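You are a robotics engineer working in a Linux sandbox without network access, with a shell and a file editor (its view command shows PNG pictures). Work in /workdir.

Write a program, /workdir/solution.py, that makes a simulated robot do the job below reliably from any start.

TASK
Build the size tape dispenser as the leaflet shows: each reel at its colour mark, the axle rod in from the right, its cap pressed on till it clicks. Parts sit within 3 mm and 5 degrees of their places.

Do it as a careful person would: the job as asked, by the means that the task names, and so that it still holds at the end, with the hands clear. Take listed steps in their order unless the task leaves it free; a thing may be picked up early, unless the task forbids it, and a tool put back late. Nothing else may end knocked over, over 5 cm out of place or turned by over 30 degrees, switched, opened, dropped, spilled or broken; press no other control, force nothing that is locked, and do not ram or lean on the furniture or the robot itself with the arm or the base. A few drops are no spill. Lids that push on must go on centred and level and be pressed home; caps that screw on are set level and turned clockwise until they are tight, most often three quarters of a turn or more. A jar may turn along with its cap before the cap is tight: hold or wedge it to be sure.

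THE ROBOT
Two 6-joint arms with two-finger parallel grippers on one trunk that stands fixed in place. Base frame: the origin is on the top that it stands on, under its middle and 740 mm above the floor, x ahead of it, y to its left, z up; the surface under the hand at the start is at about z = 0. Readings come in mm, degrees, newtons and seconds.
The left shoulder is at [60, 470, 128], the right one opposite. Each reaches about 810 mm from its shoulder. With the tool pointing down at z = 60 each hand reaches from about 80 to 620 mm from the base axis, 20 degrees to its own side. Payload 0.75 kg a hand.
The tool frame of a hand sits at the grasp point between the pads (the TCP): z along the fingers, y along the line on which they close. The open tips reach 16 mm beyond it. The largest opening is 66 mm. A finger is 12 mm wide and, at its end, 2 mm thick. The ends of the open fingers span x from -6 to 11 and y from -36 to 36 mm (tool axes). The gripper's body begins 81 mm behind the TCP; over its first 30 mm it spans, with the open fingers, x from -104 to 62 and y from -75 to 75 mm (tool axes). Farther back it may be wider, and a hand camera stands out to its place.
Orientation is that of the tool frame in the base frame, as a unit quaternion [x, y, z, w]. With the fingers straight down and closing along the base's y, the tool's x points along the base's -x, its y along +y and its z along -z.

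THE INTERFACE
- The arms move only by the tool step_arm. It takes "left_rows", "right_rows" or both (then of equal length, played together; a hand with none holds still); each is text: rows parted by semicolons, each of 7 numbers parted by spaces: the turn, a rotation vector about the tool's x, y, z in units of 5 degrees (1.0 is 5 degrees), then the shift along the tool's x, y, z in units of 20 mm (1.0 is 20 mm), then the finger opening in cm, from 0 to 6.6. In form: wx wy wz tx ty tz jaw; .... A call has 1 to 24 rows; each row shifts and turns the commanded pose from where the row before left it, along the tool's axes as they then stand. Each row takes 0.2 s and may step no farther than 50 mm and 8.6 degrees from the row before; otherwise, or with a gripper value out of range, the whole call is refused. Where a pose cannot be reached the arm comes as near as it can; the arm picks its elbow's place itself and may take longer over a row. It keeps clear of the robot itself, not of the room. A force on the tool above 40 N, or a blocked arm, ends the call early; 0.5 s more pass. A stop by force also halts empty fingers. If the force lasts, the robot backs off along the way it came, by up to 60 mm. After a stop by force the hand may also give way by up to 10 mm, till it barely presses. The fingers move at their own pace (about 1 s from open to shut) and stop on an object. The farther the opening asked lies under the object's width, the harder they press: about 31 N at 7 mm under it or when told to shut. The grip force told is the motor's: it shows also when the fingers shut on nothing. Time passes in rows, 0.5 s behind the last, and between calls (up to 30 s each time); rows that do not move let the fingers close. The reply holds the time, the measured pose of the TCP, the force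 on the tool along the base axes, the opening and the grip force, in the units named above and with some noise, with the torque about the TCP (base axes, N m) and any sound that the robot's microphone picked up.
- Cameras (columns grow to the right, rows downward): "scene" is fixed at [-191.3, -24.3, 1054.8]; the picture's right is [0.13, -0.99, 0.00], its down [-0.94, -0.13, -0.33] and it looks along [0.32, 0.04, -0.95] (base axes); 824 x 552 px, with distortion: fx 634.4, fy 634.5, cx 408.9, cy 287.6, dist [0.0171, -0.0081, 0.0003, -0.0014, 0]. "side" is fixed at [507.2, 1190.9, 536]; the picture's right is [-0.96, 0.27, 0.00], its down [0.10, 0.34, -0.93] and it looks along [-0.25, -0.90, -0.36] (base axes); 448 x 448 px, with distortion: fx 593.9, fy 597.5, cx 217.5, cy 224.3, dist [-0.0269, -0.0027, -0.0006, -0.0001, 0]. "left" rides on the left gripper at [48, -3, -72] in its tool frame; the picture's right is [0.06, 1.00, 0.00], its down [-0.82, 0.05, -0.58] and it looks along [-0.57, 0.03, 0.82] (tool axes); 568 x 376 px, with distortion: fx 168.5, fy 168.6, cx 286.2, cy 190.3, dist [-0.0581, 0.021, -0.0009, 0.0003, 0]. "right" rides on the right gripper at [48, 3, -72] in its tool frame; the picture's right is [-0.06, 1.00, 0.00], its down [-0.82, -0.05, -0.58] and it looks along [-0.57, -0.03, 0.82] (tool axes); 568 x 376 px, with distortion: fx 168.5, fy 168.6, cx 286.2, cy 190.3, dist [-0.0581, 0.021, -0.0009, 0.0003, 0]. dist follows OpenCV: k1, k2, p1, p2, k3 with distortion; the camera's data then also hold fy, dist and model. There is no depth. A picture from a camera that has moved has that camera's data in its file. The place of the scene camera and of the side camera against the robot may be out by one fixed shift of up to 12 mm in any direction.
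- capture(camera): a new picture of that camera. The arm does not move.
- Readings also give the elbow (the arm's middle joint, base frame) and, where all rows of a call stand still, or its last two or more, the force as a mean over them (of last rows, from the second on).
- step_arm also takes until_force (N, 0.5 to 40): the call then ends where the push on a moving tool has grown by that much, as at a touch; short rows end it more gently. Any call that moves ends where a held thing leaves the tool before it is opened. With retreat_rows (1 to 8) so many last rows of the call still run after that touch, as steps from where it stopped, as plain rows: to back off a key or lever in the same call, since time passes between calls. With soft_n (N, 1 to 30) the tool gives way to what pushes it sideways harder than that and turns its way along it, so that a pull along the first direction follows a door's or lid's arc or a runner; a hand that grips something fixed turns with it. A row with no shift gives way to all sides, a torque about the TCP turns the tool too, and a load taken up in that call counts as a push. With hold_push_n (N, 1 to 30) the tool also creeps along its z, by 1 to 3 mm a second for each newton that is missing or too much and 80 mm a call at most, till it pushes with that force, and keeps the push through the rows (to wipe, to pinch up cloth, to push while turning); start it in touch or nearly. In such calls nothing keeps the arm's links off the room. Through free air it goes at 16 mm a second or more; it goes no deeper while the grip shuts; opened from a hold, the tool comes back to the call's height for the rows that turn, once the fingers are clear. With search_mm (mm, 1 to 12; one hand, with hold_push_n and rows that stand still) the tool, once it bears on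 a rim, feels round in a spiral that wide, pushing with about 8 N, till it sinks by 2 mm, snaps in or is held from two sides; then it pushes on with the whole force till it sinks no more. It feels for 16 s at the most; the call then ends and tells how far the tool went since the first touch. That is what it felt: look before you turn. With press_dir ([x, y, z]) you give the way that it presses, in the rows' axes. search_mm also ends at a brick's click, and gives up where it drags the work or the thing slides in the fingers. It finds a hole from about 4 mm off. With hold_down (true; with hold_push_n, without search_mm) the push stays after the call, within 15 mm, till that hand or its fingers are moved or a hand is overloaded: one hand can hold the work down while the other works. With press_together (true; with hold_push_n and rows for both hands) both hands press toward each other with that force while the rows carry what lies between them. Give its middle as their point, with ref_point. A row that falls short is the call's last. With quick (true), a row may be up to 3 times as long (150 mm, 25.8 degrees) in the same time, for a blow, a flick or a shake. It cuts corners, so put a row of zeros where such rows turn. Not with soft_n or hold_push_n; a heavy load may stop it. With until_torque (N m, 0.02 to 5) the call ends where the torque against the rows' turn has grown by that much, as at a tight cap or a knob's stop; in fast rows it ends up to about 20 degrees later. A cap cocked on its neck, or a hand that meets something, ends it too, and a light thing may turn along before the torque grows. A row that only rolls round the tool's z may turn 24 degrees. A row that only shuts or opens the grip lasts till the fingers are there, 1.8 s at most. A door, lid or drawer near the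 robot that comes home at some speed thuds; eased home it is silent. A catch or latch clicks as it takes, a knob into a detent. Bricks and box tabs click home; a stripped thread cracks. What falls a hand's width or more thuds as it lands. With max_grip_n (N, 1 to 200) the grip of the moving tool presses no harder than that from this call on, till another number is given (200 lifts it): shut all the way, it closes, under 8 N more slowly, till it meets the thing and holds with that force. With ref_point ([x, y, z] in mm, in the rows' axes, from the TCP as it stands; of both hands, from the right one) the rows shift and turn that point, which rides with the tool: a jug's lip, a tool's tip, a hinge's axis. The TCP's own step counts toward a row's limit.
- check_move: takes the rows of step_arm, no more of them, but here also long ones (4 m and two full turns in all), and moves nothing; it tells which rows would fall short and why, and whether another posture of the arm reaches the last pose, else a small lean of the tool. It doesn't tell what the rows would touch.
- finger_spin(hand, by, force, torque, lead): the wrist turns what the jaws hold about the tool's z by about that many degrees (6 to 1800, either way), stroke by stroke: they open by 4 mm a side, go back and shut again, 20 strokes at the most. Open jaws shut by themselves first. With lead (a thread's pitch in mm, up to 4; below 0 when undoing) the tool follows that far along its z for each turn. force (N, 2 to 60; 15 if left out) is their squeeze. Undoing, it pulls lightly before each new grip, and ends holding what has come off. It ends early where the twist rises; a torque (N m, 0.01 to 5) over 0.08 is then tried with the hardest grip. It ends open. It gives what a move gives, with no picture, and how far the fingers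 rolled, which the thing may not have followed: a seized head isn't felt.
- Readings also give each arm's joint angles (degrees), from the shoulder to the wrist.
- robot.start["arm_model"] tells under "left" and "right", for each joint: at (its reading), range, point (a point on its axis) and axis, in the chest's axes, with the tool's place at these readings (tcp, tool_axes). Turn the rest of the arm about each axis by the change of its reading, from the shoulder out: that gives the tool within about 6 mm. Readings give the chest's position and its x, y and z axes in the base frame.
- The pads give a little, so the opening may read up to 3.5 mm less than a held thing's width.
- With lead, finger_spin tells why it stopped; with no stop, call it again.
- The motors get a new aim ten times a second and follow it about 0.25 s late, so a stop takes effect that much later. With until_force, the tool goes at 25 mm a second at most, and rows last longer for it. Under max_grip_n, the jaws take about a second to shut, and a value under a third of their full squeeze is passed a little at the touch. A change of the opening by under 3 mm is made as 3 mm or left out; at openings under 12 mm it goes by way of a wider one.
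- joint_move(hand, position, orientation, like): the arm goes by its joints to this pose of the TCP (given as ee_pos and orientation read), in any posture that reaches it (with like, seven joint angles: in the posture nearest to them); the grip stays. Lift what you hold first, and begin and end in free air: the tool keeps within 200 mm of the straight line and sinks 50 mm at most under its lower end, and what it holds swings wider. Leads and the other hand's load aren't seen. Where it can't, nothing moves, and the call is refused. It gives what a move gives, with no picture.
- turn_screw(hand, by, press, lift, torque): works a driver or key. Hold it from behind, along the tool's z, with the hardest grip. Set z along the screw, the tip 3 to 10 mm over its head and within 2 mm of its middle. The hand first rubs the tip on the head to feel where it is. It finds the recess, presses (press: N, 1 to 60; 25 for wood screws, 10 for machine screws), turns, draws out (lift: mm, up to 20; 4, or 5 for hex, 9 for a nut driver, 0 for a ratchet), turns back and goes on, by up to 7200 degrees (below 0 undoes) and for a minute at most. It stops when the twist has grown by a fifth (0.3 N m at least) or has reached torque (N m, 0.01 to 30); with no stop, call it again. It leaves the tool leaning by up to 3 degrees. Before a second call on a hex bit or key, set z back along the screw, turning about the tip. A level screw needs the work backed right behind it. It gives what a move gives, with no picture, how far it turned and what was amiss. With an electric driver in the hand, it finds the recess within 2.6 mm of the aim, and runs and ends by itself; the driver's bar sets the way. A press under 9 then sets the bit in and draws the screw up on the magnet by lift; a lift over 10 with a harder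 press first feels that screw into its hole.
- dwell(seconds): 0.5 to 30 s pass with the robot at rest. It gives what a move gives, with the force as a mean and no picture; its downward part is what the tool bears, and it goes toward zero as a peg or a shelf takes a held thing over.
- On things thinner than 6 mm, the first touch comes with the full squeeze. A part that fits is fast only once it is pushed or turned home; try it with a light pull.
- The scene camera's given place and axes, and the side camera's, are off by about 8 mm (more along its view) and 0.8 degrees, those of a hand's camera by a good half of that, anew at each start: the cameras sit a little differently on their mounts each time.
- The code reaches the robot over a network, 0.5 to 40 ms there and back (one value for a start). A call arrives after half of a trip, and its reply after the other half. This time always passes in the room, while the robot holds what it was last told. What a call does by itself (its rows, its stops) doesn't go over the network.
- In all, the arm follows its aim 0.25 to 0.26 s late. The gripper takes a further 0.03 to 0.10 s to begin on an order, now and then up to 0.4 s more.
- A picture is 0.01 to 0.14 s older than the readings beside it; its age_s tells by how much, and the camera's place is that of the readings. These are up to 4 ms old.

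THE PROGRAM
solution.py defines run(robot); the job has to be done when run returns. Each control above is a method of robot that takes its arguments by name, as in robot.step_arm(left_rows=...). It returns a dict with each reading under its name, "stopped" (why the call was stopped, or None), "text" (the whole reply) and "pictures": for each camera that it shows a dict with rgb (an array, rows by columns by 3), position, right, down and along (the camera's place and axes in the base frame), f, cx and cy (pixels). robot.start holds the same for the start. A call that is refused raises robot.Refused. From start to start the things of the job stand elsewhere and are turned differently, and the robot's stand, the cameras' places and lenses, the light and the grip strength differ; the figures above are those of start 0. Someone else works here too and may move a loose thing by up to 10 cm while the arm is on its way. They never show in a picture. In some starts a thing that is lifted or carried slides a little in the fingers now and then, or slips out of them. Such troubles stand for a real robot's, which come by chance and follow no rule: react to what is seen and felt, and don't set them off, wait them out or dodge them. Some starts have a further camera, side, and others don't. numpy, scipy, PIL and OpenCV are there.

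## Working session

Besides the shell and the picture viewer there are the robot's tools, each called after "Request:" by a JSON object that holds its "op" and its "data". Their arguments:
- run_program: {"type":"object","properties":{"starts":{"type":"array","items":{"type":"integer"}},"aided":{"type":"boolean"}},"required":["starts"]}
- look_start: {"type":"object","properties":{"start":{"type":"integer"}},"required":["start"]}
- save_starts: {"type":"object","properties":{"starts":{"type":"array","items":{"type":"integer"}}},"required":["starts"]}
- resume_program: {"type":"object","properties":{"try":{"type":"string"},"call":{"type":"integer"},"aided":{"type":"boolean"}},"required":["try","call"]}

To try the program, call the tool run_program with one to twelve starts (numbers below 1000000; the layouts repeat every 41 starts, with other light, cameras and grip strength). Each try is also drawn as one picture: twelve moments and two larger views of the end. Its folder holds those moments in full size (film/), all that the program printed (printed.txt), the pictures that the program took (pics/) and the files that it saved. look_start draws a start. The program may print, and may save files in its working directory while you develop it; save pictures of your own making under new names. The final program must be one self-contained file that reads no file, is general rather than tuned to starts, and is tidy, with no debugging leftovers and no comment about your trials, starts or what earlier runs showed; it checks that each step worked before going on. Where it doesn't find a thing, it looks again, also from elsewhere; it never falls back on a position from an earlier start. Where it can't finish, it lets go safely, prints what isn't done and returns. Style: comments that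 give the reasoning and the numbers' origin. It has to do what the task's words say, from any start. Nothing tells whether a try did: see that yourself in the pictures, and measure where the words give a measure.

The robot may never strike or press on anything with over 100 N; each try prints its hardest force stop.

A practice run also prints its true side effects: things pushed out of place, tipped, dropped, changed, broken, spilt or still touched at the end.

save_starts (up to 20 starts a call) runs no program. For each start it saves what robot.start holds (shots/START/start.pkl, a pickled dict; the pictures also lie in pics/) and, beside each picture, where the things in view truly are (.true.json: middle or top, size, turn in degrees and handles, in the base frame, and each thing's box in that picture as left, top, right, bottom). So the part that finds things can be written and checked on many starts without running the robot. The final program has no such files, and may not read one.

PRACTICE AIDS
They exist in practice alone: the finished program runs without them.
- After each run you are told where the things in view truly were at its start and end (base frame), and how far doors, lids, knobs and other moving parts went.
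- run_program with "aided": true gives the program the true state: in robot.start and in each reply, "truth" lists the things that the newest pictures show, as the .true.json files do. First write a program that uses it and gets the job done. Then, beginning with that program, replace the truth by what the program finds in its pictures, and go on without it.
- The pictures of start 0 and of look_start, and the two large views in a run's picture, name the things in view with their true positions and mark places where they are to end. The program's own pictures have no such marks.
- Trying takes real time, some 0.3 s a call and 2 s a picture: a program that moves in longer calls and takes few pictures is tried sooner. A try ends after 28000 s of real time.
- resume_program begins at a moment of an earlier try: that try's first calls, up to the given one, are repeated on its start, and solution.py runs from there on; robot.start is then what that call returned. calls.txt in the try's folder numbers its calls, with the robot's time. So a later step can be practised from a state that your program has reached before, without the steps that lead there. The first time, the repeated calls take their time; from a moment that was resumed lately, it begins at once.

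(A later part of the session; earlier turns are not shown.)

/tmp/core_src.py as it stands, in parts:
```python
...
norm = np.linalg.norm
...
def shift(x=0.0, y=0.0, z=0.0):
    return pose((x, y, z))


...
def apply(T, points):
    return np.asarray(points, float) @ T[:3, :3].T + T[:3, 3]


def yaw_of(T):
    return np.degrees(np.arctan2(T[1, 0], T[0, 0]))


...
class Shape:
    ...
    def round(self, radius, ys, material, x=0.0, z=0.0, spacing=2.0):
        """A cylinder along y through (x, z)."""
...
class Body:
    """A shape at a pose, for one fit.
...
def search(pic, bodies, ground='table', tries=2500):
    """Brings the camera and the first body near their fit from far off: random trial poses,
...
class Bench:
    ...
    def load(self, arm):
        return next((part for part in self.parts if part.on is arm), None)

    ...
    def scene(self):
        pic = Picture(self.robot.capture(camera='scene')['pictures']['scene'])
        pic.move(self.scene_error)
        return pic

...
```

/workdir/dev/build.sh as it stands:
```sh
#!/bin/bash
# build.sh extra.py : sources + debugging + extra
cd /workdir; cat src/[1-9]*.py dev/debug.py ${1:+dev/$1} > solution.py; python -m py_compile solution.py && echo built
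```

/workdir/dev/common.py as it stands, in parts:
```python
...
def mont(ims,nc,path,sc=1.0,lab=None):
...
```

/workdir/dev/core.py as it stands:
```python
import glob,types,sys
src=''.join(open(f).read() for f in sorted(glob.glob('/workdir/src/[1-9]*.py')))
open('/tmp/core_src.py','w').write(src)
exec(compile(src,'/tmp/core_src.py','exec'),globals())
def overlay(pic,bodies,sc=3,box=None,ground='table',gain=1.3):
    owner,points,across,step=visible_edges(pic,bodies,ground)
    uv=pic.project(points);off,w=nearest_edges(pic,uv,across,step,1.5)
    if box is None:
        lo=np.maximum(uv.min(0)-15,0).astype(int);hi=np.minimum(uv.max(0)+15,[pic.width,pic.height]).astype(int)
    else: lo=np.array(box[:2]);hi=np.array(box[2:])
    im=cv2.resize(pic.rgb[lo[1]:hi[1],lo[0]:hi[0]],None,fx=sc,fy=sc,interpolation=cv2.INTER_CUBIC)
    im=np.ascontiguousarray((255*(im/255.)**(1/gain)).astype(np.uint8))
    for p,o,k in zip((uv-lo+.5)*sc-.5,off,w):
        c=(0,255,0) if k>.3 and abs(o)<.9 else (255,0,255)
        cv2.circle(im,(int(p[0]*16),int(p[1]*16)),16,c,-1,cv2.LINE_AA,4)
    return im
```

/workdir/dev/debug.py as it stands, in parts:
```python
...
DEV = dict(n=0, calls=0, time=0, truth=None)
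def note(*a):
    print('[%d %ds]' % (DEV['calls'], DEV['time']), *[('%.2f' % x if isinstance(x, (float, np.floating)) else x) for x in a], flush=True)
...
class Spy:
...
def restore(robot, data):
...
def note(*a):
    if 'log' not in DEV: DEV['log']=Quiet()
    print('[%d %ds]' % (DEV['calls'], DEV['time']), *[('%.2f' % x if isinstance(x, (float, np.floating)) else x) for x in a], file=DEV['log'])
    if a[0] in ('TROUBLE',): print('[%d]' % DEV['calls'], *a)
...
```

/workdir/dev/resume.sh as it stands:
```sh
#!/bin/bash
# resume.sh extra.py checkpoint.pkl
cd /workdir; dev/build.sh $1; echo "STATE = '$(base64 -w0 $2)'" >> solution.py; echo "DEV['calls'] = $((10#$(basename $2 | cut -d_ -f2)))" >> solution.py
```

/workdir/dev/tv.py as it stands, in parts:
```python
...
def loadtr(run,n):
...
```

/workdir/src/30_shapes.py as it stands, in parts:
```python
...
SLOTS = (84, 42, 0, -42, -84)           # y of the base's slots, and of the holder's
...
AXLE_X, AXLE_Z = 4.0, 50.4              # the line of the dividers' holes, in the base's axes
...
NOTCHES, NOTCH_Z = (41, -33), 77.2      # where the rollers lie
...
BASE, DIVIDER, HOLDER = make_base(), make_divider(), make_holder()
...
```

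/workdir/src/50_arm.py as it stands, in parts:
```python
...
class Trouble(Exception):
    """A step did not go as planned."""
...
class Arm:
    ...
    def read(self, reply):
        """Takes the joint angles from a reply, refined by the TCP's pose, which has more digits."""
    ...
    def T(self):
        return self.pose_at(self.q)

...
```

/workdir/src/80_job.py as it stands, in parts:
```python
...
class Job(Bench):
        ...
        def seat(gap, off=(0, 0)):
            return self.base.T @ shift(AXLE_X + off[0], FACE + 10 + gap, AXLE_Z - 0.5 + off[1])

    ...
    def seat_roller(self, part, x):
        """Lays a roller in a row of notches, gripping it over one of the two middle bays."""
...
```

```bash
cd /workdir && for s in 6 11; do echo "== $s"; grep  "checkpoint\|pushed\|spot base\|calibrated" runs/026_start$s/log.txt | cut -c1-150 | grep -v "checkpoint div" | tail -n 22; done; tail -n 22 runs/026_start6/log.txt | head -21 | cut -c1-200
```

```text
== 6
[5 4s] spot base [(0.62, array([264., -52.]), -5)]
[30 55s] calibrated left 8 0.74 [ 0.   -0.47 -0.03 -1.81 -0.56 -0.46  0.   -0.   -1.46] [ 42.79  -6.59 -66.27] [274.88 -64.04] -6.95
[55 101s] calibrated right 16 1.93 [-1.18  0.56 -0.1   1.38  0.09 -1.55  0.09 -0.42  0.64] [ 47.09   4.71 -68.68] [281.54 -60.84] -6.22
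[56 101s] spot base [(0.7, array([264., -52.]), -6)]
[56 101s] checkpoint survey
[354 455s] checkpoint red
[403 525s] checkpoint yellow
[458 597s] checkpoint green
[511 675s] checkpoint blue
[540 716s] pushed 10 [ 0.86  8.65  0.15 -0.26  0.15  0.07] base [-0.34  0.12 -0.29 -0.02  0.03 -0.05] [-4.1 -6.2 -2. ]
[543 720s] pushed 56 [ 0.73 54.99  0.21 -0.4   0.07  0.15] base [ 0.01  0.01  0.04  0.02  0.03 -0.02] [-4.4 -7.  -1.8]
[546 725s] pushed 98 [ 0.84 97.13 -0.75 -0.61  0.13  0.13] base [ 0.07 -0.    0.03 -0.03 -0.    0.06] [-4.3 -7.7 -1.1]
[549 729s] pushed 120 [  0.99 119.71  -1.94  -0.61   0.05   0.32] base [ 0.23  0.09  0.09  0.    0.   -0.02] [-5.  -7.3 -2.2]
[552 734s] checkpoint rod1
[561 743s] pushed 140 138.94 base [ 2.17 -0.43  2.5  -1.07 -0.75 -0.67] [-3.9 -5.1  0.7]
[564 747s] pushed 165 163.90 base [-0.08  0.01 -0.06  0.06  0.09  0.06] [-4.3 -5.7 -1.1]
[567 751s] pushed 182.00 180.36 base [ 0.07  0.13 -0.08  0.04  0.03  0.03] [-3.2 -6.6 -0.2]
[570 755s] pushed 189.00 187.82 base [-0.03 -0.01 -0.02  0.03 -0.05 -0.01] [-3.4 -6.1  0.2]
[573 760s] checkpoint rod2
[615 820s] checkpoint capheld
[645 860s] checkpoint cap
[679 915s] spot base [(0.1, array([ 361.12, -161.04]), 13)]
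== 11
[30 56s] calibrated left 8 1.07 [-0.   -0.14 -0.03 -3.32 -0.84  0.57  0.    0.    0.4 ] [ 47.63  -4.15 -78.01] [331.05  -4.02] -1.61
[55 103s] calibrated right 16 1.06 [-0.47 -0.42  0.18  0.81  0.04 -3.14 -0.09 -1.56 -1.  ] [ 47.67   0.47 -64.07] [338.17   1.66] -0.77
[56 103s] spot base [(0.72, array([340.,  12.]), -2)]
[56 103s] checkpoint survey
[385 467s] checkpoint red
[437 538s] checkpoint yellow
[487 602s] checkpoint green
[539 674s] checkpoint blue
[569 716s] pushed 10 [ 1.14  8.55  0.8  -0.01 -0.13  0.06] base [ 0.11 -0.18  0.11 -0.04  0.04  0.06] [-5.6 -7.3 -0.9]
[572 721s] pushed 56 [ 1.11 54.14  0.01 -0.06 -0.11  0.15] base [-0.08  0.07  0.05  0.   -0.   -0.02] [-6.2 -7.8 -0.8]
[575 726s] pushed 98 [ 1.81 96.38 -0.52 -0.07 -0.1   0.16] base [-0.05  0.05  0.07 -0.01 -0.01 -0.04] [-6.1 -8.4 -1.8]
[578 730s] pushed 120 [  1.35 116.57  -0.52  -0.27  -0.01   0.07] base [-0.03  0.05 -0.05  0.    0.01  0.  ] [ -6.2 -10.4  -1.6]
[581 735s] checkpoint rod1
[590 744s] pushed 140 139.31 base [-1.13 -1.19  0.12 -0.74 -0.22 -0.4 ] [-6.7 -6.3  0.6]
[593 748s] pushed 165 163.90 base [ 0.1  -0.01 -0.02  0.05 -0.02  0.01] [-5.9 -6.   0.5]
[596 753s] pushed 182.00 181.00 base [-0.11 -0.03  0.27 -0.23  0.02  0.01] [-5.8 -6.2  0. ]
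[599 757s] pushed 189.00 188.48 base [ 0.02  0.03 -0.07 -0.06  0.01  0.03] [-5.8 -6.6  0.7]
[602 762s] checkpoint rod2
[656 833s] checkpoint capheld
[684 876s] checkpoint cap
[715 922s] checkpoint roller
[747 962s] checkpoint roller
[638 853s] squeeze 7 [-4.7 12.7  2.3] [ 6.5  0.1 -1.6] [-3.09 -1.98  2.59  1.41  1.86  0.53]
[639 855s]    reply step_arm {'heard': 'snap'}
[639 855s] squeeze 10 [-5.8 15.9  3. ] [ 0.6 -8.5 -5.4] [-2.36 -5.79  0.96 -0.79  0.49 -0.73]
[645 860s]   #97 base+cap BAS122/58 DIV16/100 DIV161/94 DIV173/89 red99/67 yel20/55 CAP84/65
[645 860s] seated [-0.18  3.61 -0.18 -0.25  0.    0.27]
[645 860s] checkpoint cap
[647 869s] roller 1.00 180 [   0.     12.65    8.46 -110.4  -110.4   -29.58]
[652 877s]   #98 board+roller BOA259/73 ROL231/64 ROL148/47
[656 883s] took roller 7.00
[663 893s]   #99 base+roller BAS96/7 DIV28/0 DIV11/0 DIV119/10 DIV141/28 red121/10 yel33/18 gre5/0 blu17/0 ROD3/66 CAP20/0 ROL147/53
[663 893s]   #100 base+roller BAS110/45 DIV30/0 DIV7/0 DIV33/81 DIV136/75 DIV139/87 red66/12 yel76/48 gre3/0 blu12/0 CAP10/60 ROL152/67
[663 893s] hold [-0.15 -0.33 -0.57  0.62 -0.    0.32]
[667 901s]   #101 base+roller BAS100/40 DIV21/0 DIV18/11 DIV116/92 DIV151/81 red112/30 yel38/89 gre16/25 blu25/0 ROD2/0 CAP22/4 ROL131/45
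[667 901s] hold [-0.2   0.52 -0.1   0.22 -0.    0.09]
[671 905s]   #102 base+roller BAS117/35 DIV30/0 DIV17/0 DIV120/86 DIV148/80 red118/20 yel46/80 gre14/0 blu21/4 ROD2/0 CAP17/17 ROL133/39
[671 905s] hold [-0.16 -0.48 -0.28 -0.01 -0.   -0.07]
[674 911s] miss 1.10 [ 0.33  0.94  7.22  0.23 -0.26  0.07] [-0.64  0.09  1.89 -0.03  0.07  0.17]
[679 915s]   #103 base+roller BAS137/27 DIV66/0 DIV44/2 DIV23/78 DIV104/90 DIV144/77 red123/26 yel50/48 gre57/0 blu47/0 ROD4/0 CAP19/5 ROL129/29
[679 915s]   #104 base+roller BAS137/29 DIV68/7 DIV50/10 DIV25/76 DIV102/89 DIV141/75 red120/19 yel53/54 gre49/0 blu42/0 ROD2/0 CAP19/5 ROL144/25
[679 915s] spot base [(0.1, array([ 361.12, -161.04]), 13)]
[679 915s] TROUBLE the base is not where it was
```

```bash
cd /workdir/dev && cat > moves.py <<'E'
"""moves.py run... : when the base (or a loose thing) truly moved between pictures"""
import sys,glob,pickle,re,numpy as np
for run in sys.argv[1:]:
  for d in sorted(glob.glob('/workdir/runs/%s*'%run)):
    last=None;out=[]
    for f in sorted(glob.glob(d+'/tr/*.pkl')):
        t=pickle.load(open(f,'rb'))
        b=[e for e in t['truth'] or [] if e['name'].endswith('base')]
        if not b: continue
        p=np.array([*b[0]['centre'][:2],b[0]['yaw']+90])
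        if last is not None and np.abs(p-last).max()>2.5: out.append('#%d %s %s'%(int(f[-7:-4]),t['tag'],(p-last).astype(int)))
        last=p
    print(d[-12:],'; '.join(out))
E
python moves.py 026
```

```text
s/026_start0 #8 calib [ 95 -18 -17]; #88 base [ 6 17  1]; #90 base [2 4 1]; #91 base [14 43  5]; #92 base [ 6 22  2]
s/026_start1 
/026_start11 #103 base+roller [ 5 35  8]
/026_start16 
s/026_start2 
s/026_start4 
s/026_start6 #99 base+roller [11 92 20]
s/026_start9 
```

```bash
cd /workdir && cat > dev/exp10.py <<'E'
def run(robot):
    robot=Spy(robot); job=restore(robot,STATE)
    send=Arm.send
    def send2(self,aims,**k):
        send(self,aims,**k); robot.capture(camera='scene')
        note(self.side,len(aims),self.T[:3,3].round(),self.q.round(),self.force,[(e['centre'],e['yaw']) for e in DEV['truth'] if e['name'].endswith('base')])
    Arm.send=send2
    see=Job.see
    def see2(self,arm,c,*a):
        if c is self.base: raise Trouble('end')
        return see(self,arm,c,*a)
    Job.see=see2
    try: job.seat_roller(job.rollers[0],NOTCHES[0])
    except Trouble: pass
E
dev/resume.sh exp10.py runs/026_start11/cp_0684_cap.pkl
```

```text
built
```

Request:
{"op": "resume_program", "data": {"try": "026_start11", "call": 684, "aided": true}}

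```text
start 11: the program ran to its end; ended at 906 s after 36 calls; force stops 0; side effects: tr roller0 is still touched; picture: runs/027_start11/film.png
truly, at the start (base frame, mm): tape dispenser base middle [337.0, 4.0, 14.0], turned -90.0 degrees; plywood divider middle [360.0, 353.0, 43.0], turned -110.0 degrees; plywood divider middle [346.0, 314.0, 43.0], turned -110.0 degrees; plywood divider middle [332.0, 274.0, 43.0], turned -110.0 degrees; plywood divider middle [318.0, 235.0, 43.0], turned -110.0 degrees; plywood divider middle [303.0, 195.0, 43.0], turned -110.0 degrees; size tape reel middle [359.0, -280.0, 20.0], turned -90.0 degrees; size tape reel middle [275.0, -198.0, 20.0], turned -50.0 degrees; size tape reel middle [359.0, -198.0, 20.0], turned -10.0 degrees; size tape reel middle [275.0, -280.0, 20.0], turned 30.0 degrees; axle rod middle [347.0, -415.0, 26.0], turned -90.0 degrees; guide roller middle [347.0, -339.0, 26.0], turned -90.0 degrees; guide roller middle [347.0, -377.0, 26.0], turned -90.0 degrees; end cap middle [520.0, -268.0, 10.0], turned 69.0 degrees; reel board middle [347.0, -300.0, 13.0], turned -90.0 degrees; tape dispenser leaflet middle [577.0, 26.0, 133.0], turned -89.0 degrees
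truly, at the end (base frame, mm): tape dispenser base middle [343.0, 75.0, 14.0], turned -70.0 degrees; plywood divider middle [319.0, 153.0, 48.0], turned -70.0 degrees; plywood divider middle [332.0, 115.0, 48.0], turned -70.0 degrees; plywood divider middle [346.0, 76.0, 48.0], turned -70.0 degrees; plywood divider middle [361.0, 36.0, 48.0], turned -70.0 degrees; plywood divider middle [375.0, -3.0, 48.0], turned -70.0 degrees; size tape reel middle [326.0, 137.0, 50.0], turned 18.0 degrees; size tape reel middle [336.0, 100.0, 50.0], turned 19.0 degrees; size tape reel middle [351.0, 60.0, 50.0], turned 19.0 degrees; size tape reel middle [365.0, 20.0, 50.0], turned -160.0 degrees; axle rod middle [349.0, 71.0, 49.0], turned 20.0 degrees; guide roller middle [379.0, -9.0, 99.0], turned 179.0 degrees; guide roller middle [347.0, -377.0, 26.0], turned -90.0 degrees; end cap middle [315.0, 166.0, 49.0], turned 20.0 degrees; tape dispenser leaflet middle [577.0, 26.0, 133.0], turned -89.0 degrees; teal t-shirt middle [380.0, 585.0, 32.0], its own corners (two of the hem, then the upper outer ends) [[301.0, 580.0, 1.0], [373.0, 588.0, 1.0], [429.0, 486.0, 1.0], [325.0, 661.0, 1.0]], the middle of its top edge [464.0, 562.0, 5.0], 20% lying open
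```

```bash
cd /workdir && grep -v "  #" runs/027_start11/log.txt | cut -c1-220
```

```text
[686 877s] left 2 [341. 134. 117.] [-36.   7. 115. -51.  46. -89.] [ 0.3 -0.6 -5.2] [([337.0, 4.0, 14.0], -90.0)]
[688 881s] left 19 [289. 487. 211.] [  4. -25. 118.   2.  88.   4.] [ 5.9 -0.9  2.2] [([337.0, 4.0, 14.0], -90.0)]
[688 881s] roller 1.00 180 [   0.     12.65    8.46 -110.4  -110.4   -29.58]
[690 882s] right 3 [ 340. -129.  122.] [ 39.   6. 112.  42.  45. -75.] [-0.5  0.7 -5.1] [([337.0, 4.0, 14.0], -90.0)]
[692 888s] right 23 [ 333. -340.  123.] [ 19.  11. 101.   9.  96.  21.] [-8.9 -1.9 -2.3] [([337.0, 4.0, 14.0], -90.0)]
[694 889s] right 2 [ 331. -341.   73.] [ 20.  16. 106.   9.  88.  21.] [2.1 0.3 2.9] [([337.0, 4.0, 14.0], -90.0)]
[698 890s] right 1 [ 332. -341.   67.] [ 20.  17. 106.   9.  87.  20.] [1.1 2.3 4. ] [([337.0, 4.0, 14.0], -90.0)]
[700 892s] right 3 [ 335. -342.   37.] [ 19.  20. 107.   9.  81.  19.] [1.4 1.6 4.4] [([337.0, 4.0, 14.0], -90.0)]
[702 893s] right 1 [ 333. -342.   34.] [ 19.  20. 108.   9.  81.  19.] [2.4 0.5 2.9] [([337.0, 4.0, 14.0], -90.0)]
[704 894s] right 1 [ 335. -341.   34.] [ 19.  21. 107.   9.  82.  18.] [-7.1 -3.2  0.4] [([337.0, 4.0, 14.0], -90.0)]
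[706 895s] right 1 [ 333. -342.   32.] [ 19.  20. 108.   9.  81.  19.] [ 8.6  2.4 -3.1] [([337.0, 4.0, 14.0], -90.0)]
[708 895s] right 1 [ 334. -342.   35.] [ 19.  20. 108.   9.  81.  19.] [-0.1 -0.9 -5.5] [([337.0, 4.0, 14.0], -90.0)]
[710 896s] right 1 [ 335. -342.   36.] [ 19.  20. 107.   9.  81.  19.] [ 1.8 -0.6  0.1] [([337.0, 4.0, 14.0], -90.0)]
[710 896s] took roller 7.10
[712 898s] right 3 [ 335. -341.   44.] [ 19.  19. 107.   9.  82.  19.] [ 0.1  0.2 -6.6] [([337.0, 4.0, 14.0], -90.0)]
[714 899s] right 3 [ 335. -341.   57.] [ 19.  17. 106.   9.  85.  19.] [-0.2 -0.7 -7.4] [([337.0, 4.0, 14.0], -90.0)]
[716 900s] right 3 [ 335. -341.  121.] [ 20.  12. 101.   9.  96.  21.] [-0.6 -0.2 -5.5] [([337.0, 4.0, 14.0], -90.0)]
[718 904s] right 20 [384.  10. 115.] [ 51.  32.  69.  19.  58. 136.] [ -9.2 -10.6  -1.7] [([343.0, 75.0, 14.0], -70.0)]
[720 905s] right 1 [380.  13. 110.] [ 51.  32.  70.  21.  56. 136.] [ 9.9 11.9 -1.2] [([343.0, 75.0, 14.0], -70.0)]
```

```bash
cd /workdir && grep "calibrated\|rod\|ROD" runs/026_start0/log.txt | cut -c1-190 | head; cd dev; cat > t3.py <<'E'
from tv import *
np.set_printoptions(precision=2, suppress=True, linewidth=220)
ims=[]
def tru(d,name): 
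    e=[e for e in d['truth'] if e['name'].endswith(name)]
    return (e[0]['centre'],e[0]['yaw'],e[0]['tilt'],e[0]['foot_top_z']) if e else None
for n in (82,83,84,85,86,87):
    pics,bodies,d=loadtr('026_start0',n);p=pics[0]
    B={b.name:b for b in bodies}
    print(n,d['tag'],B['BASE'].T[:3,3],yaw_of(B['BASE'].T).round(1),tru(d,'base'),apply(B['ROD'].T,(0,43,0)),B['ROD'].T[:3,1],tru(d,'rod'))
    if n in (83,86):
        for b in bodies: b.used=True
        ims.append(overlay(p,bodies,4,(180,40,400,200)))
sc=sorted(glob.glob('/workdir/runs/026_start1/pics/*scene.png'))
im=cv2.imread(sc[1])[...,::-1];ims.append(im)
mont(ims,2,'a.png')
E
python t3.py
```

```text
[30 56s] calibrated left 7 1.18 [ 0.   -0.21 -0.01 -3.24  0.18  3.35  0.    0.   -0.06] [ 50.51  -2.6  -72.56] [273.97  56.29] 1.56
[69 128s] calibrated left 8 0.85 [ 0.   -0.16 -0.02 -3.3   0.14  3.37  0.   -0.    0.25] [ 50.51  -2.64 -72.55] [368.36  36.49] -14.80
[94 177s] calibrated right 16 0.84 [ 0.29  0.46  0.03 -1.61 -0.31  4.02 -0.34  0.03  2.15] [ 43.13  -4.21 -63.67] [377.82  43.07] -13.58
[349 495s]   #59 yellow reel+board BOA132/81 yel252/80 ROD77/70 ROL147/47 ROL129/80
[400 562s]   #66 green reel+board BOA237/89 gre260/86 ROD116/53 ROL164/71 ROL123/76
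[453 634s]   #73 blue reel+board BOA249/78 blu262/97 ROD105/83 ROL51/60 ROL69/52
[509 714s]   #81 board+rod BOA168/89 ROD192/55 ROL91/76 ROL146/52
[513 718s] took rod 7.00
[522 731s]   #83 rod ROD174/77
[532 741s]   #86 rod ROD180/75Traceback (most recent call last):
  File "/workdir/dev/t3.py", line 10, in <module>
    print(n,d['tag'],B['BASE'].T[:3,3],yaw_of(B['BASE'].T).round(1),tru(d,'base'),apply(B['ROD'].T,(0,43,0)),B['ROD'].T[:3,1],tru(d,'rod'))
                                                                                        ~^^^^^^^
KeyError: 'ROD'
```

View /workdir/v/a.png

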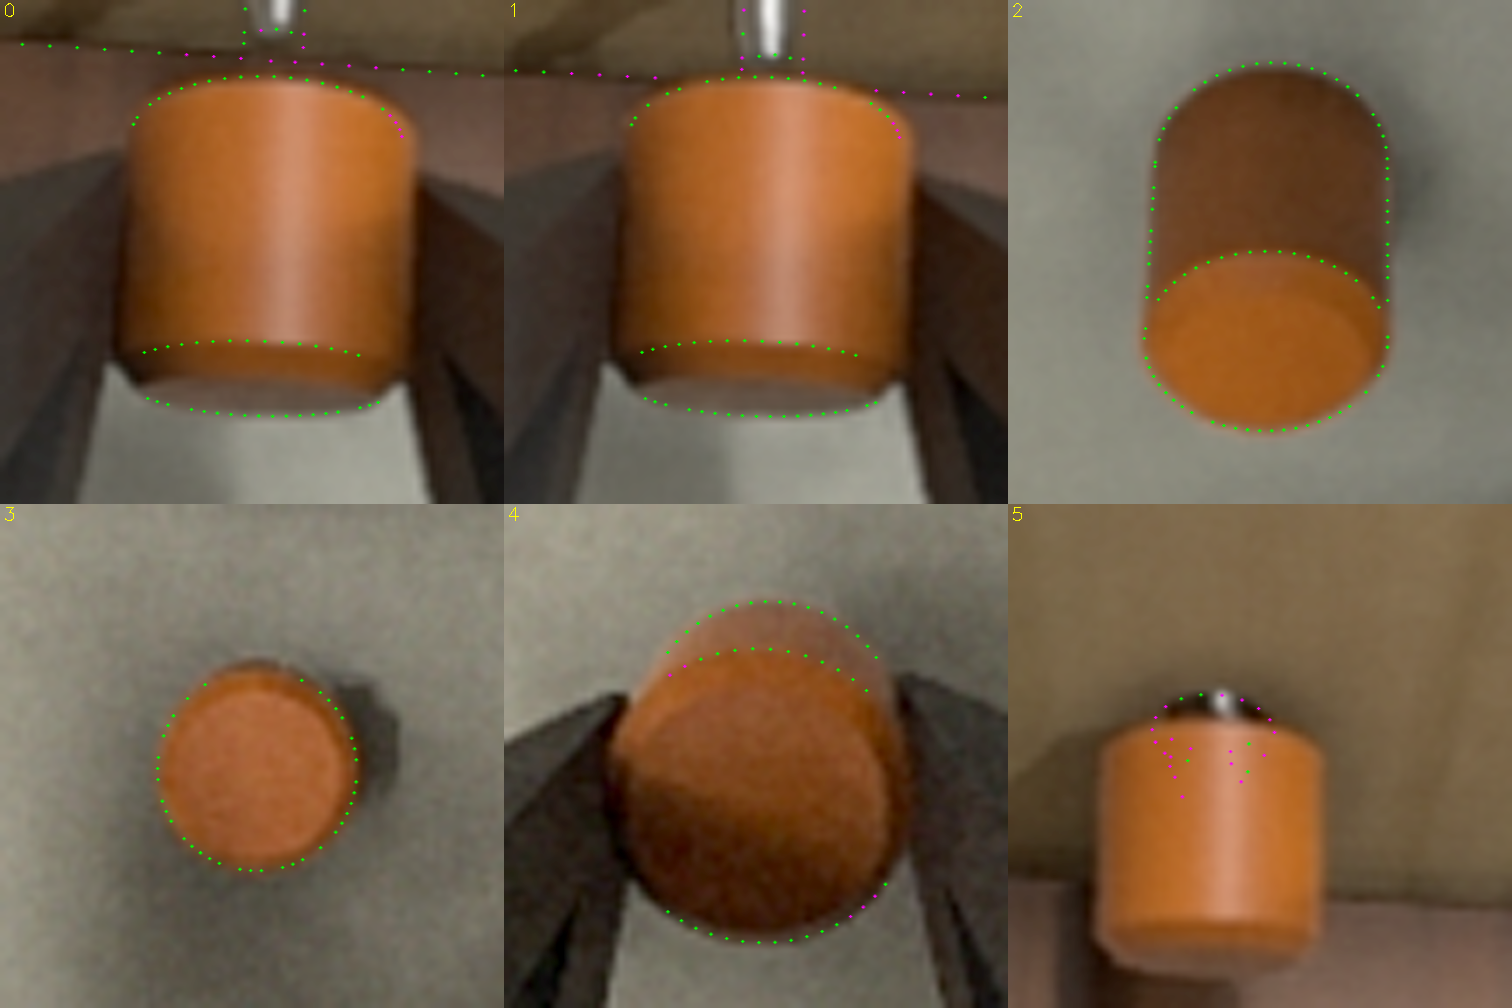

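```bash
cd /workdir/dev; sed -i 's/for n in (82,83,84,85,86,87)/for n in (83,86)/' t3.py; python t3.py
```

```text
Traceback (most recent call last):
  File "/workdir/dev/t3.py", line 10, in <module>
    print(n,d['tag'],B['BASE'].T[:3,3],yaw_of(B['BASE'].T).round(1),tru(d,'base'),apply(B['ROD'].T,(0,43,0)),B['ROD'].T[:3,1],tru(d,'rod'))
                     ~^^^^^^^^
KeyError: 'BASE'
```

View /workdir/v/a.png

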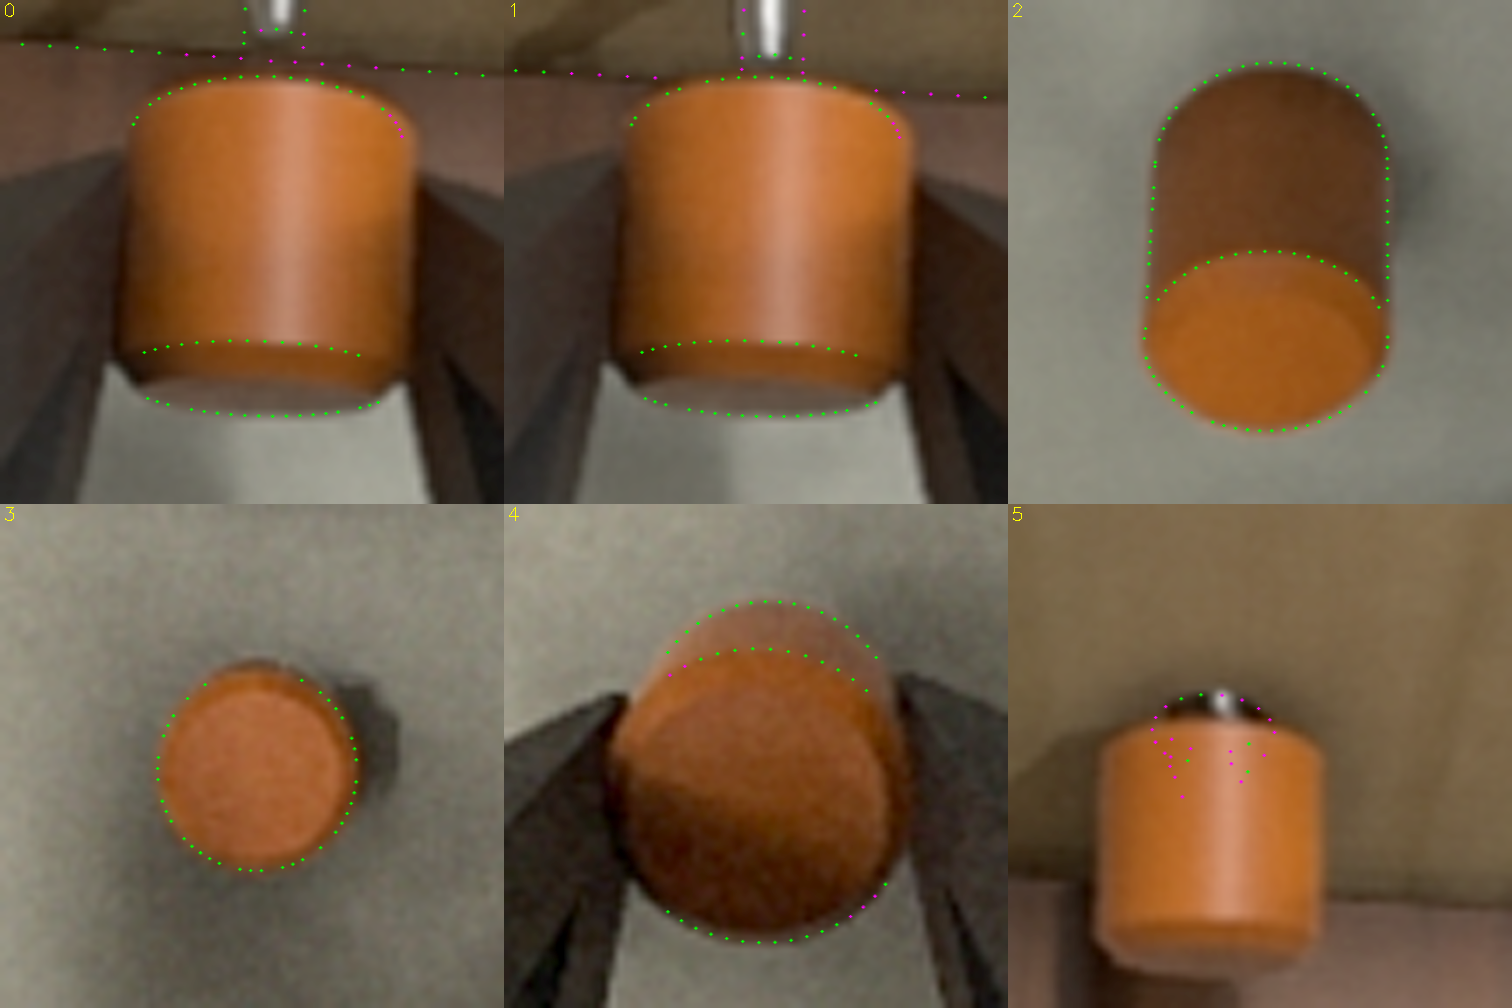

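```bash
cd /workdir/dev; cat > t3.py <<'E'
from tv import *
np.set_printoptions(precision=2, suppress=True, linewidth=220)
ims=[]
def tru(d,name): 
    e=[e for e in d['truth'] if e['name'].endswith(name)]
    return (e[0]['centre'],e[0]['yaw'],e[0]['tilt'],e[0]['foot_top_z']) if e else None
for n in (83,86):
    pics,bodies,d=loadtr('026_start0',n);p=pics[0]
    b0=[b for b in loadtr('026_start0',n-1)[1] if b.name=='BASE'][0]
    rod=[b for b in bodies if b.name=='ROD'][0]
    print(n,d['tag'],b0.T[:3,3],yaw_of(b0.T).round(1),tru(d,'base'),apply(rod.T,(0,43,0)),rod.T[:3,1],tru(d,'rod'))
    bodies=[rod,b0]+[Body(DIVIDER,b0.T@shift(AXLE_X,y,AXLE_Z)) for y in SLOTS]
    ims.append(overlay(p,bodies,4,(200,60,380,200)))
sc=sorted(glob.glob('/workdir/runs/026_start1/pics/*scene.png'))
im=cv2.imread(sc[1])[...,::-1];ims.append(cv2.resize(im,None,fx=.87,fy=.87))
mont(ims,2,'a.png')
E
python t3.py
```

```text
83 rod [378.07  42.84   0.6 ] -13.5 ([377.0, 45.0, 14.0], -104.0, 0, [0.0, 27.0]) [ 333.46 -156.77   54.8 ] [0.23 0.97 0.01] ([333.0, -154.0, 54.0], -13.0, 90, [40.0, 68.0])
86 rod [378.38  43.31   0.47] -13.4 ([377.0, 46.0, 14.0], -103.0, 0, [0.0, 27.0]) [ 336.13 -156.58   51.28] [0.24 0.97 0.04] ([335.0, -154.0, 50.0], -14.0, 89, [34.0, 66.0])
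```

View /workdir/v/a.png

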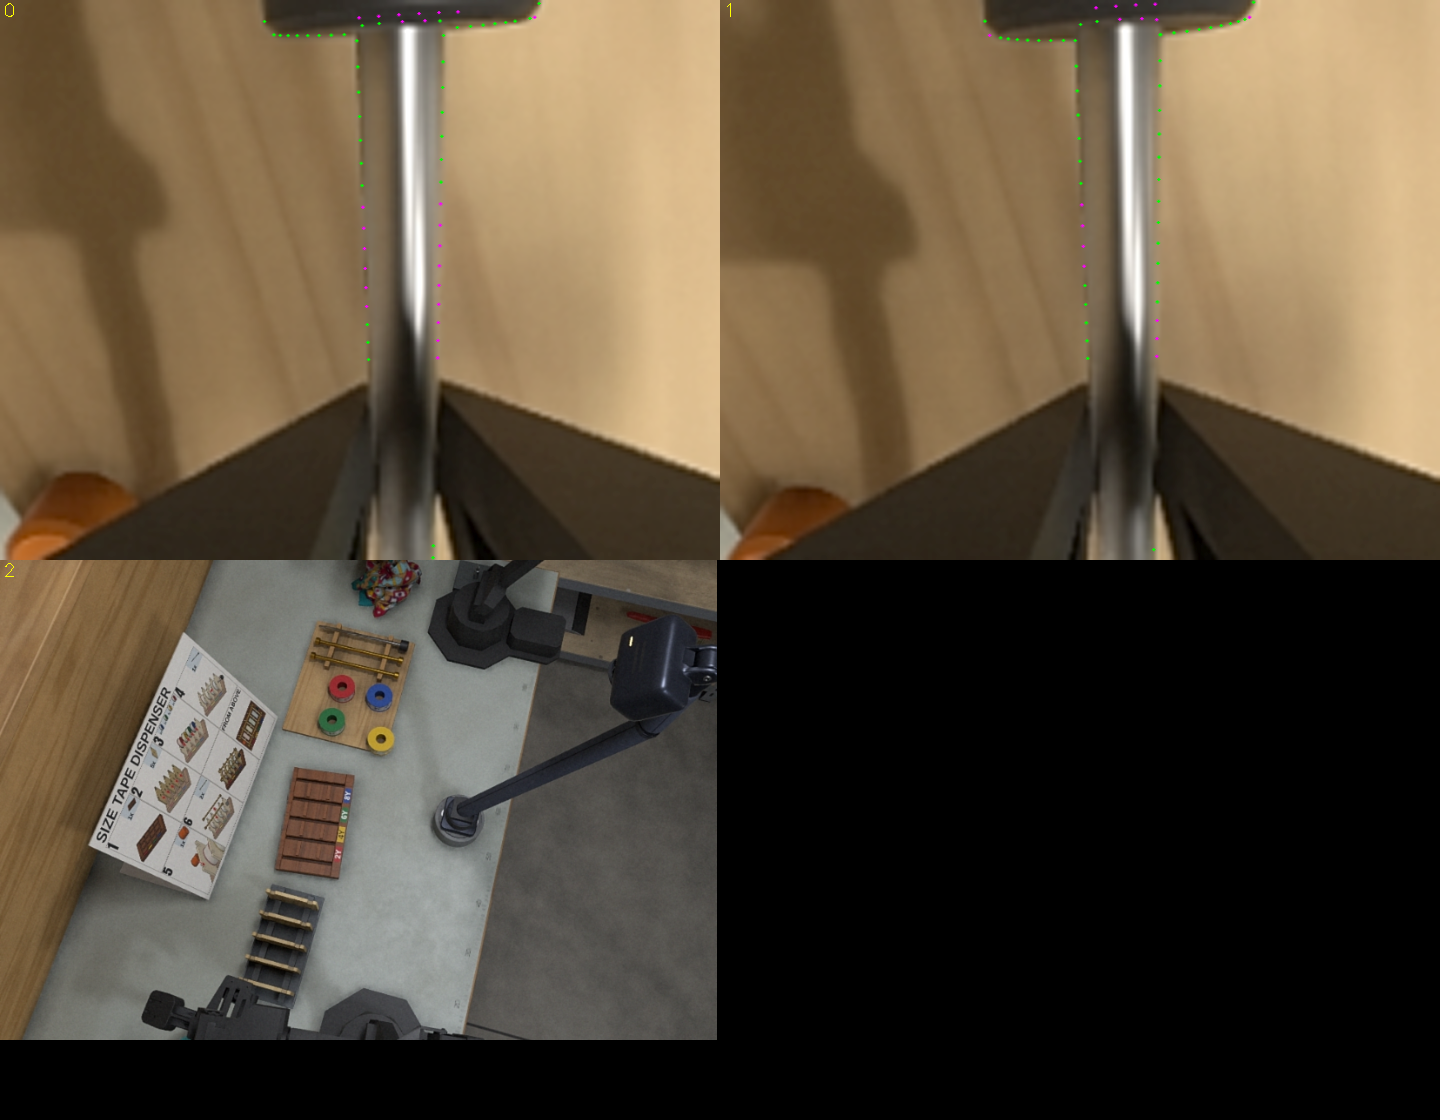

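```bash
cd /workdir/dev; cat > stats.py <<'E'
import sys,glob,re,numpy as np,pickle
def vec(s): return [np.array(v.split(),float) for v in re.findall(r'\[([-\d\. e]+)\]',s)]
for d in sorted(glob.glob('/workdir/runs/%s*'%sys.argv[1])):
    L=open(d+'/log.txt').read().split('\n');out=[];tag='';sp={};tries=[];n=0;seat=[]
    for l in L:
        if not l: continue
        c,b=l.split('] ',1);b=b.strip()
        if b.startswith('#'): tag=b.split()[0]+b.split()[1][:10]
        if b.startswith('hold'):
            v=vec(b)[0]
            if np.abs(v[:3]).max()>2.2 or np.abs(v[3:]).max()>3.5: out.append('%s %s'%(tag,v.round(1).tolist()))
        if b.startswith('spot') and 'array' in b:
            nm=b.split(' [')[0][5:];p=np.array(re.search(r'array\(\[([^\]]+)\]',b).group(1).split(','),float)
            if nm in sp and np.linalg.norm(sp[nm]-p)>20 and nm!='cap': out.append('%s moved %s'%(nm,(p-sp[nm]).round()))
            sp[nm]=p
        if b.startswith('miss') or b.startswith('cap ['): n+=1
        if b.startswith('checkpoint'):
            if n: tries.append(n)
            n=0
        if b.startswith('seated'):
            v=vec(b)[0];seat.append('%.1f'%np.linalg.norm(v[:3]))
    print(d.split('/')[-1],'tries',tries,'seat',' '.join(seat));print('    ','; '.join(out))
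E
python stats.py 026; python - <<'E'
import glob,re,numpy as np
R=[]
for f in glob.glob('/workdir/runs/026*/log.txt'):
    for l in open(f):
        if '  #' in l and ' base' in l:
            t=re.findall(r'([A-Za-z]{3})(\d+)/(\d+)',l);n=sum(int(a) for _,a,b in t)
            if not n: continue
            tot=sum(int(a)*int(b) for _,a,b in t)/n
            bas=[(int(a),int(b)) for k,a,b in t if k=='BAS'] or [(0,0)]
            dv=min([int(b) for k,a,b in t if k=='DIV' and int(a)>25] or [100])
            R.append((tot,bas[0][1],bas[0][0],dv,f.split('/')[-2][4:],l.split()[2],l.split()[3]))
R.sort();print(len(R),np.percentile([r[0] for r in R],[5,10,50]))
for r in R[:30]: print('%d'%r[0],*r[1:],end=' | ')
E
```

```text
026_start0 tries [1, 1, 1, 3, 1] seat 1.9 0.7 0.3 0.7 0.6 1.9 2.5 1.5 1.2
     base moved [ 92. -20.]; red reel moved [-150.  282.]
026_start1 tries [1, 1, 1, 1, 4] seat 0.8 0.6 0.9 2.6 0.4 2.1 1.6 1.0 1.6
     red reel moved [64. -4.]; red reel moved [-217.  306.]
026_start11 tries [4, 3, 1, 2, 3, 2, 1, 1] seat 0.5 0.3 2.2 0.4 0.7 1.9 2.1 2.3 0.8 3.3 2.5 1.4
     red reel moved [-198.  332.]
026_start16 tries [1, 3, 2, 1, 1, 2, 1, 1] seat 0.6 0.2 0.3 0.6 0.3 0.9 1.7 1.2 1.5 1.8 4.1 4.0
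     red reel moved [-199.  322.]
026_start2 tries [1, 3, 1, 1, 1, 2, 1, 1] seat 0.7 0.7 0.5 0.4 0.7 1.9 2.1 1.9 1.7 1.8 2.0 1.1
     red reel moved [-141.  360.]
026_start4 tries [2, 1, 2, 7, 7] seat 0.3 0.4 0.6 0.7 0.7 2.3 1.4 1.7 1.7
     red reel moved [-163.  276.]; green reel moved [-240.  167.]
026_start6 tries [3, 1, 3, 1, 3, 2] seat 0.6 0.3 0.4 2.9 1.2 3.1 3.4 2.3 1.7 2.3 3.6
     base moved [  97. -109.]
026_start9 tries [1, 1, 4, 1, 2, 4, 1, 1] seat 0.2 0.6 2.1 2.8 0.5 2.1 1.4 1.6 1.6 3.3 0.8 3.8
     red reel moved [-156.  354.]; #87cap [-0.0, -0.7, -3.3, -3.6, 0.0, -0.0]; #90cap [0.1, 0.2, -2.0, 6.1, 0.0, -0.0]
416 [62.57320372 66.58388693 76.57696822]
14 31 226 7 start0 #88 base | 20 23 206 12 start0 #92 base | 21 7 96 0 start6 #99 base+roller | 37 29 137 7 start6 #104 base+roller | 37 27 137 0 start6 #103 base+roller | 42 23 239 11 start0 #93 base | 48 35 117 0 start6 #102 base+roller | 53 40 100 81 start6 #101 base+roller | 53 42 144 3 start11 #105 base+roller | 55 37 195 7 start11 #109 base+roller | 56 40 210 0 start0 #91 base | 57 77 480 10 start0 #37 base+divider | 58 78 485 16 start0 #36 base+divider | 58 45 110 0 start6 #100 base+roller | 58 42 141 11 start11 #104 base+roller | 60 38 108 83 start11 #103 base+roller | 60 53 207 9 start0 #46 base+divider | 60 66 203 6 start0 #47 base+divider | 61 72 364 11 start0 #40 base+divider | 61 73 568 15 start0 #38 base+divider | 62 76 368 5 start0 #41 base+divider | 62 71 383 5 start0 #42 base+divider | 63 40 220 47 start6 #46 base+divider | 63 51 163 51 start6 #43 base+divider | 63 59 74 100 start16 #79 base+rod | 63 39 132 0 start11 #108 base+roller | 63 62 99 100 start11 #87 base+rod | 63 43 123 5 start11 #107 base+roller | 63 73 375 4 start0 #43 base+divider | 63 60 231 54 start11 #46 base+divider | 
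```

```bash
cd /workdir && ls . src dev runs && wc -l src/* dev/*.py && cat dev/build.sh dev/resume.sh
```

```text
.:
__pycache__
dev
pics
runs
shots
solution.py
src
start0
v

dev:
arm1.py
build.sh
cal0.py
camposes.pkl
common.py
core.py
debug.py
exp1.py
exp10.py
exp2.py
exp3.py
exp4.py
exp5.py
exp6.py
exp7.py
exp8.py
exp9.py
fing.pkl
fing1.py
fing2.py
fing3.py
fing4.py
layouts.py
lib0.py
mont.py
moves.py
off.py
old_shapes.py
old_vision.py
resume.sh
run1.py
segs0.pkl
stats.py
t.py
t2.py
t3.py
tune.py
tv.py

runs:
003_start5
004_start5
005_start3
006_start38
006_start8
007_start3
007_start8
008_start28
008_start38
008_start6
009_start3
010_start3
011_start3
012_start3
012_start8
013_start3
013_start8
014_start3
014_start8
015_start3
016_start3
017_start3
018_start8
019_start8
020_start8
021_start8
022_start8
023_start8
024_start8
025_start8
026_start0
026_start1
026_start11
026_start16
026_start2
026_start4
026_start6
026_start9
027_start11

src:
10_geometry.py
20_vision.py
30_shapes.py
40_hand.py
50_arm.py
60_setup.py
70_bench.py
80_job.py
   129 src/10_geometry.py
   451 src/20_vision.py
   129 src/30_shapes.py
   100 src/40_hand.py
   214 src/50_arm.py
    70 src/60_setup.py
   313 src/70_bench.py
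   457 src/80_job.py
    45 dev/arm1.py
    38 dev/cal0.py
    71 dev/common.py
    16 dev/core.py
    70 dev/debug.py
    37 dev/exp1.py
    14 dev/exp10.py
    22 dev/exp2.py
    22 dev/exp3.py
    22 dev/exp4.py
    26 dev/exp5.py
    27 dev/exp6.py
    23 dev/exp7.py
    19 dev/exp8.py
    49 dev/exp9.py
    26 dev/fing1.py
    26 dev/fing2.py
    25 dev/fing3.py
    72 dev/fing4.py
    13 dev/layouts.py
    34 dev/lib0.py
    10 dev/mont.py
    13 dev/moves.py
    16 dev/off.py
    29 dev/old_shapes.py
   340 dev/old_vision.py
    19 dev/run1.py
    22 dev/stats.py
    15 dev/t.py
    16 dev/t2.py
    16 dev/t3.py
    36 dev/tune.py
    30 dev/tv.py
  3122 total
#!/bin/bash
# build.sh extra.py : sources + debugging + extra
cd /workdir; cat src/[1-9]*.py dev/debug.py ${1:+dev/$1} > solution.py; python -m py_compile solution.py && echo built
#!/bin/bash
# resume.sh extra.py checkpoint.pkl
cd /workdir; dev/build.sh $1; echo "STATE = '$(base64 -w0 $2)'" >> solution.py; echo "DEV['calls'] = $((10#$(basename $2 | cut -d_ -f2)))" >> solution.py
```

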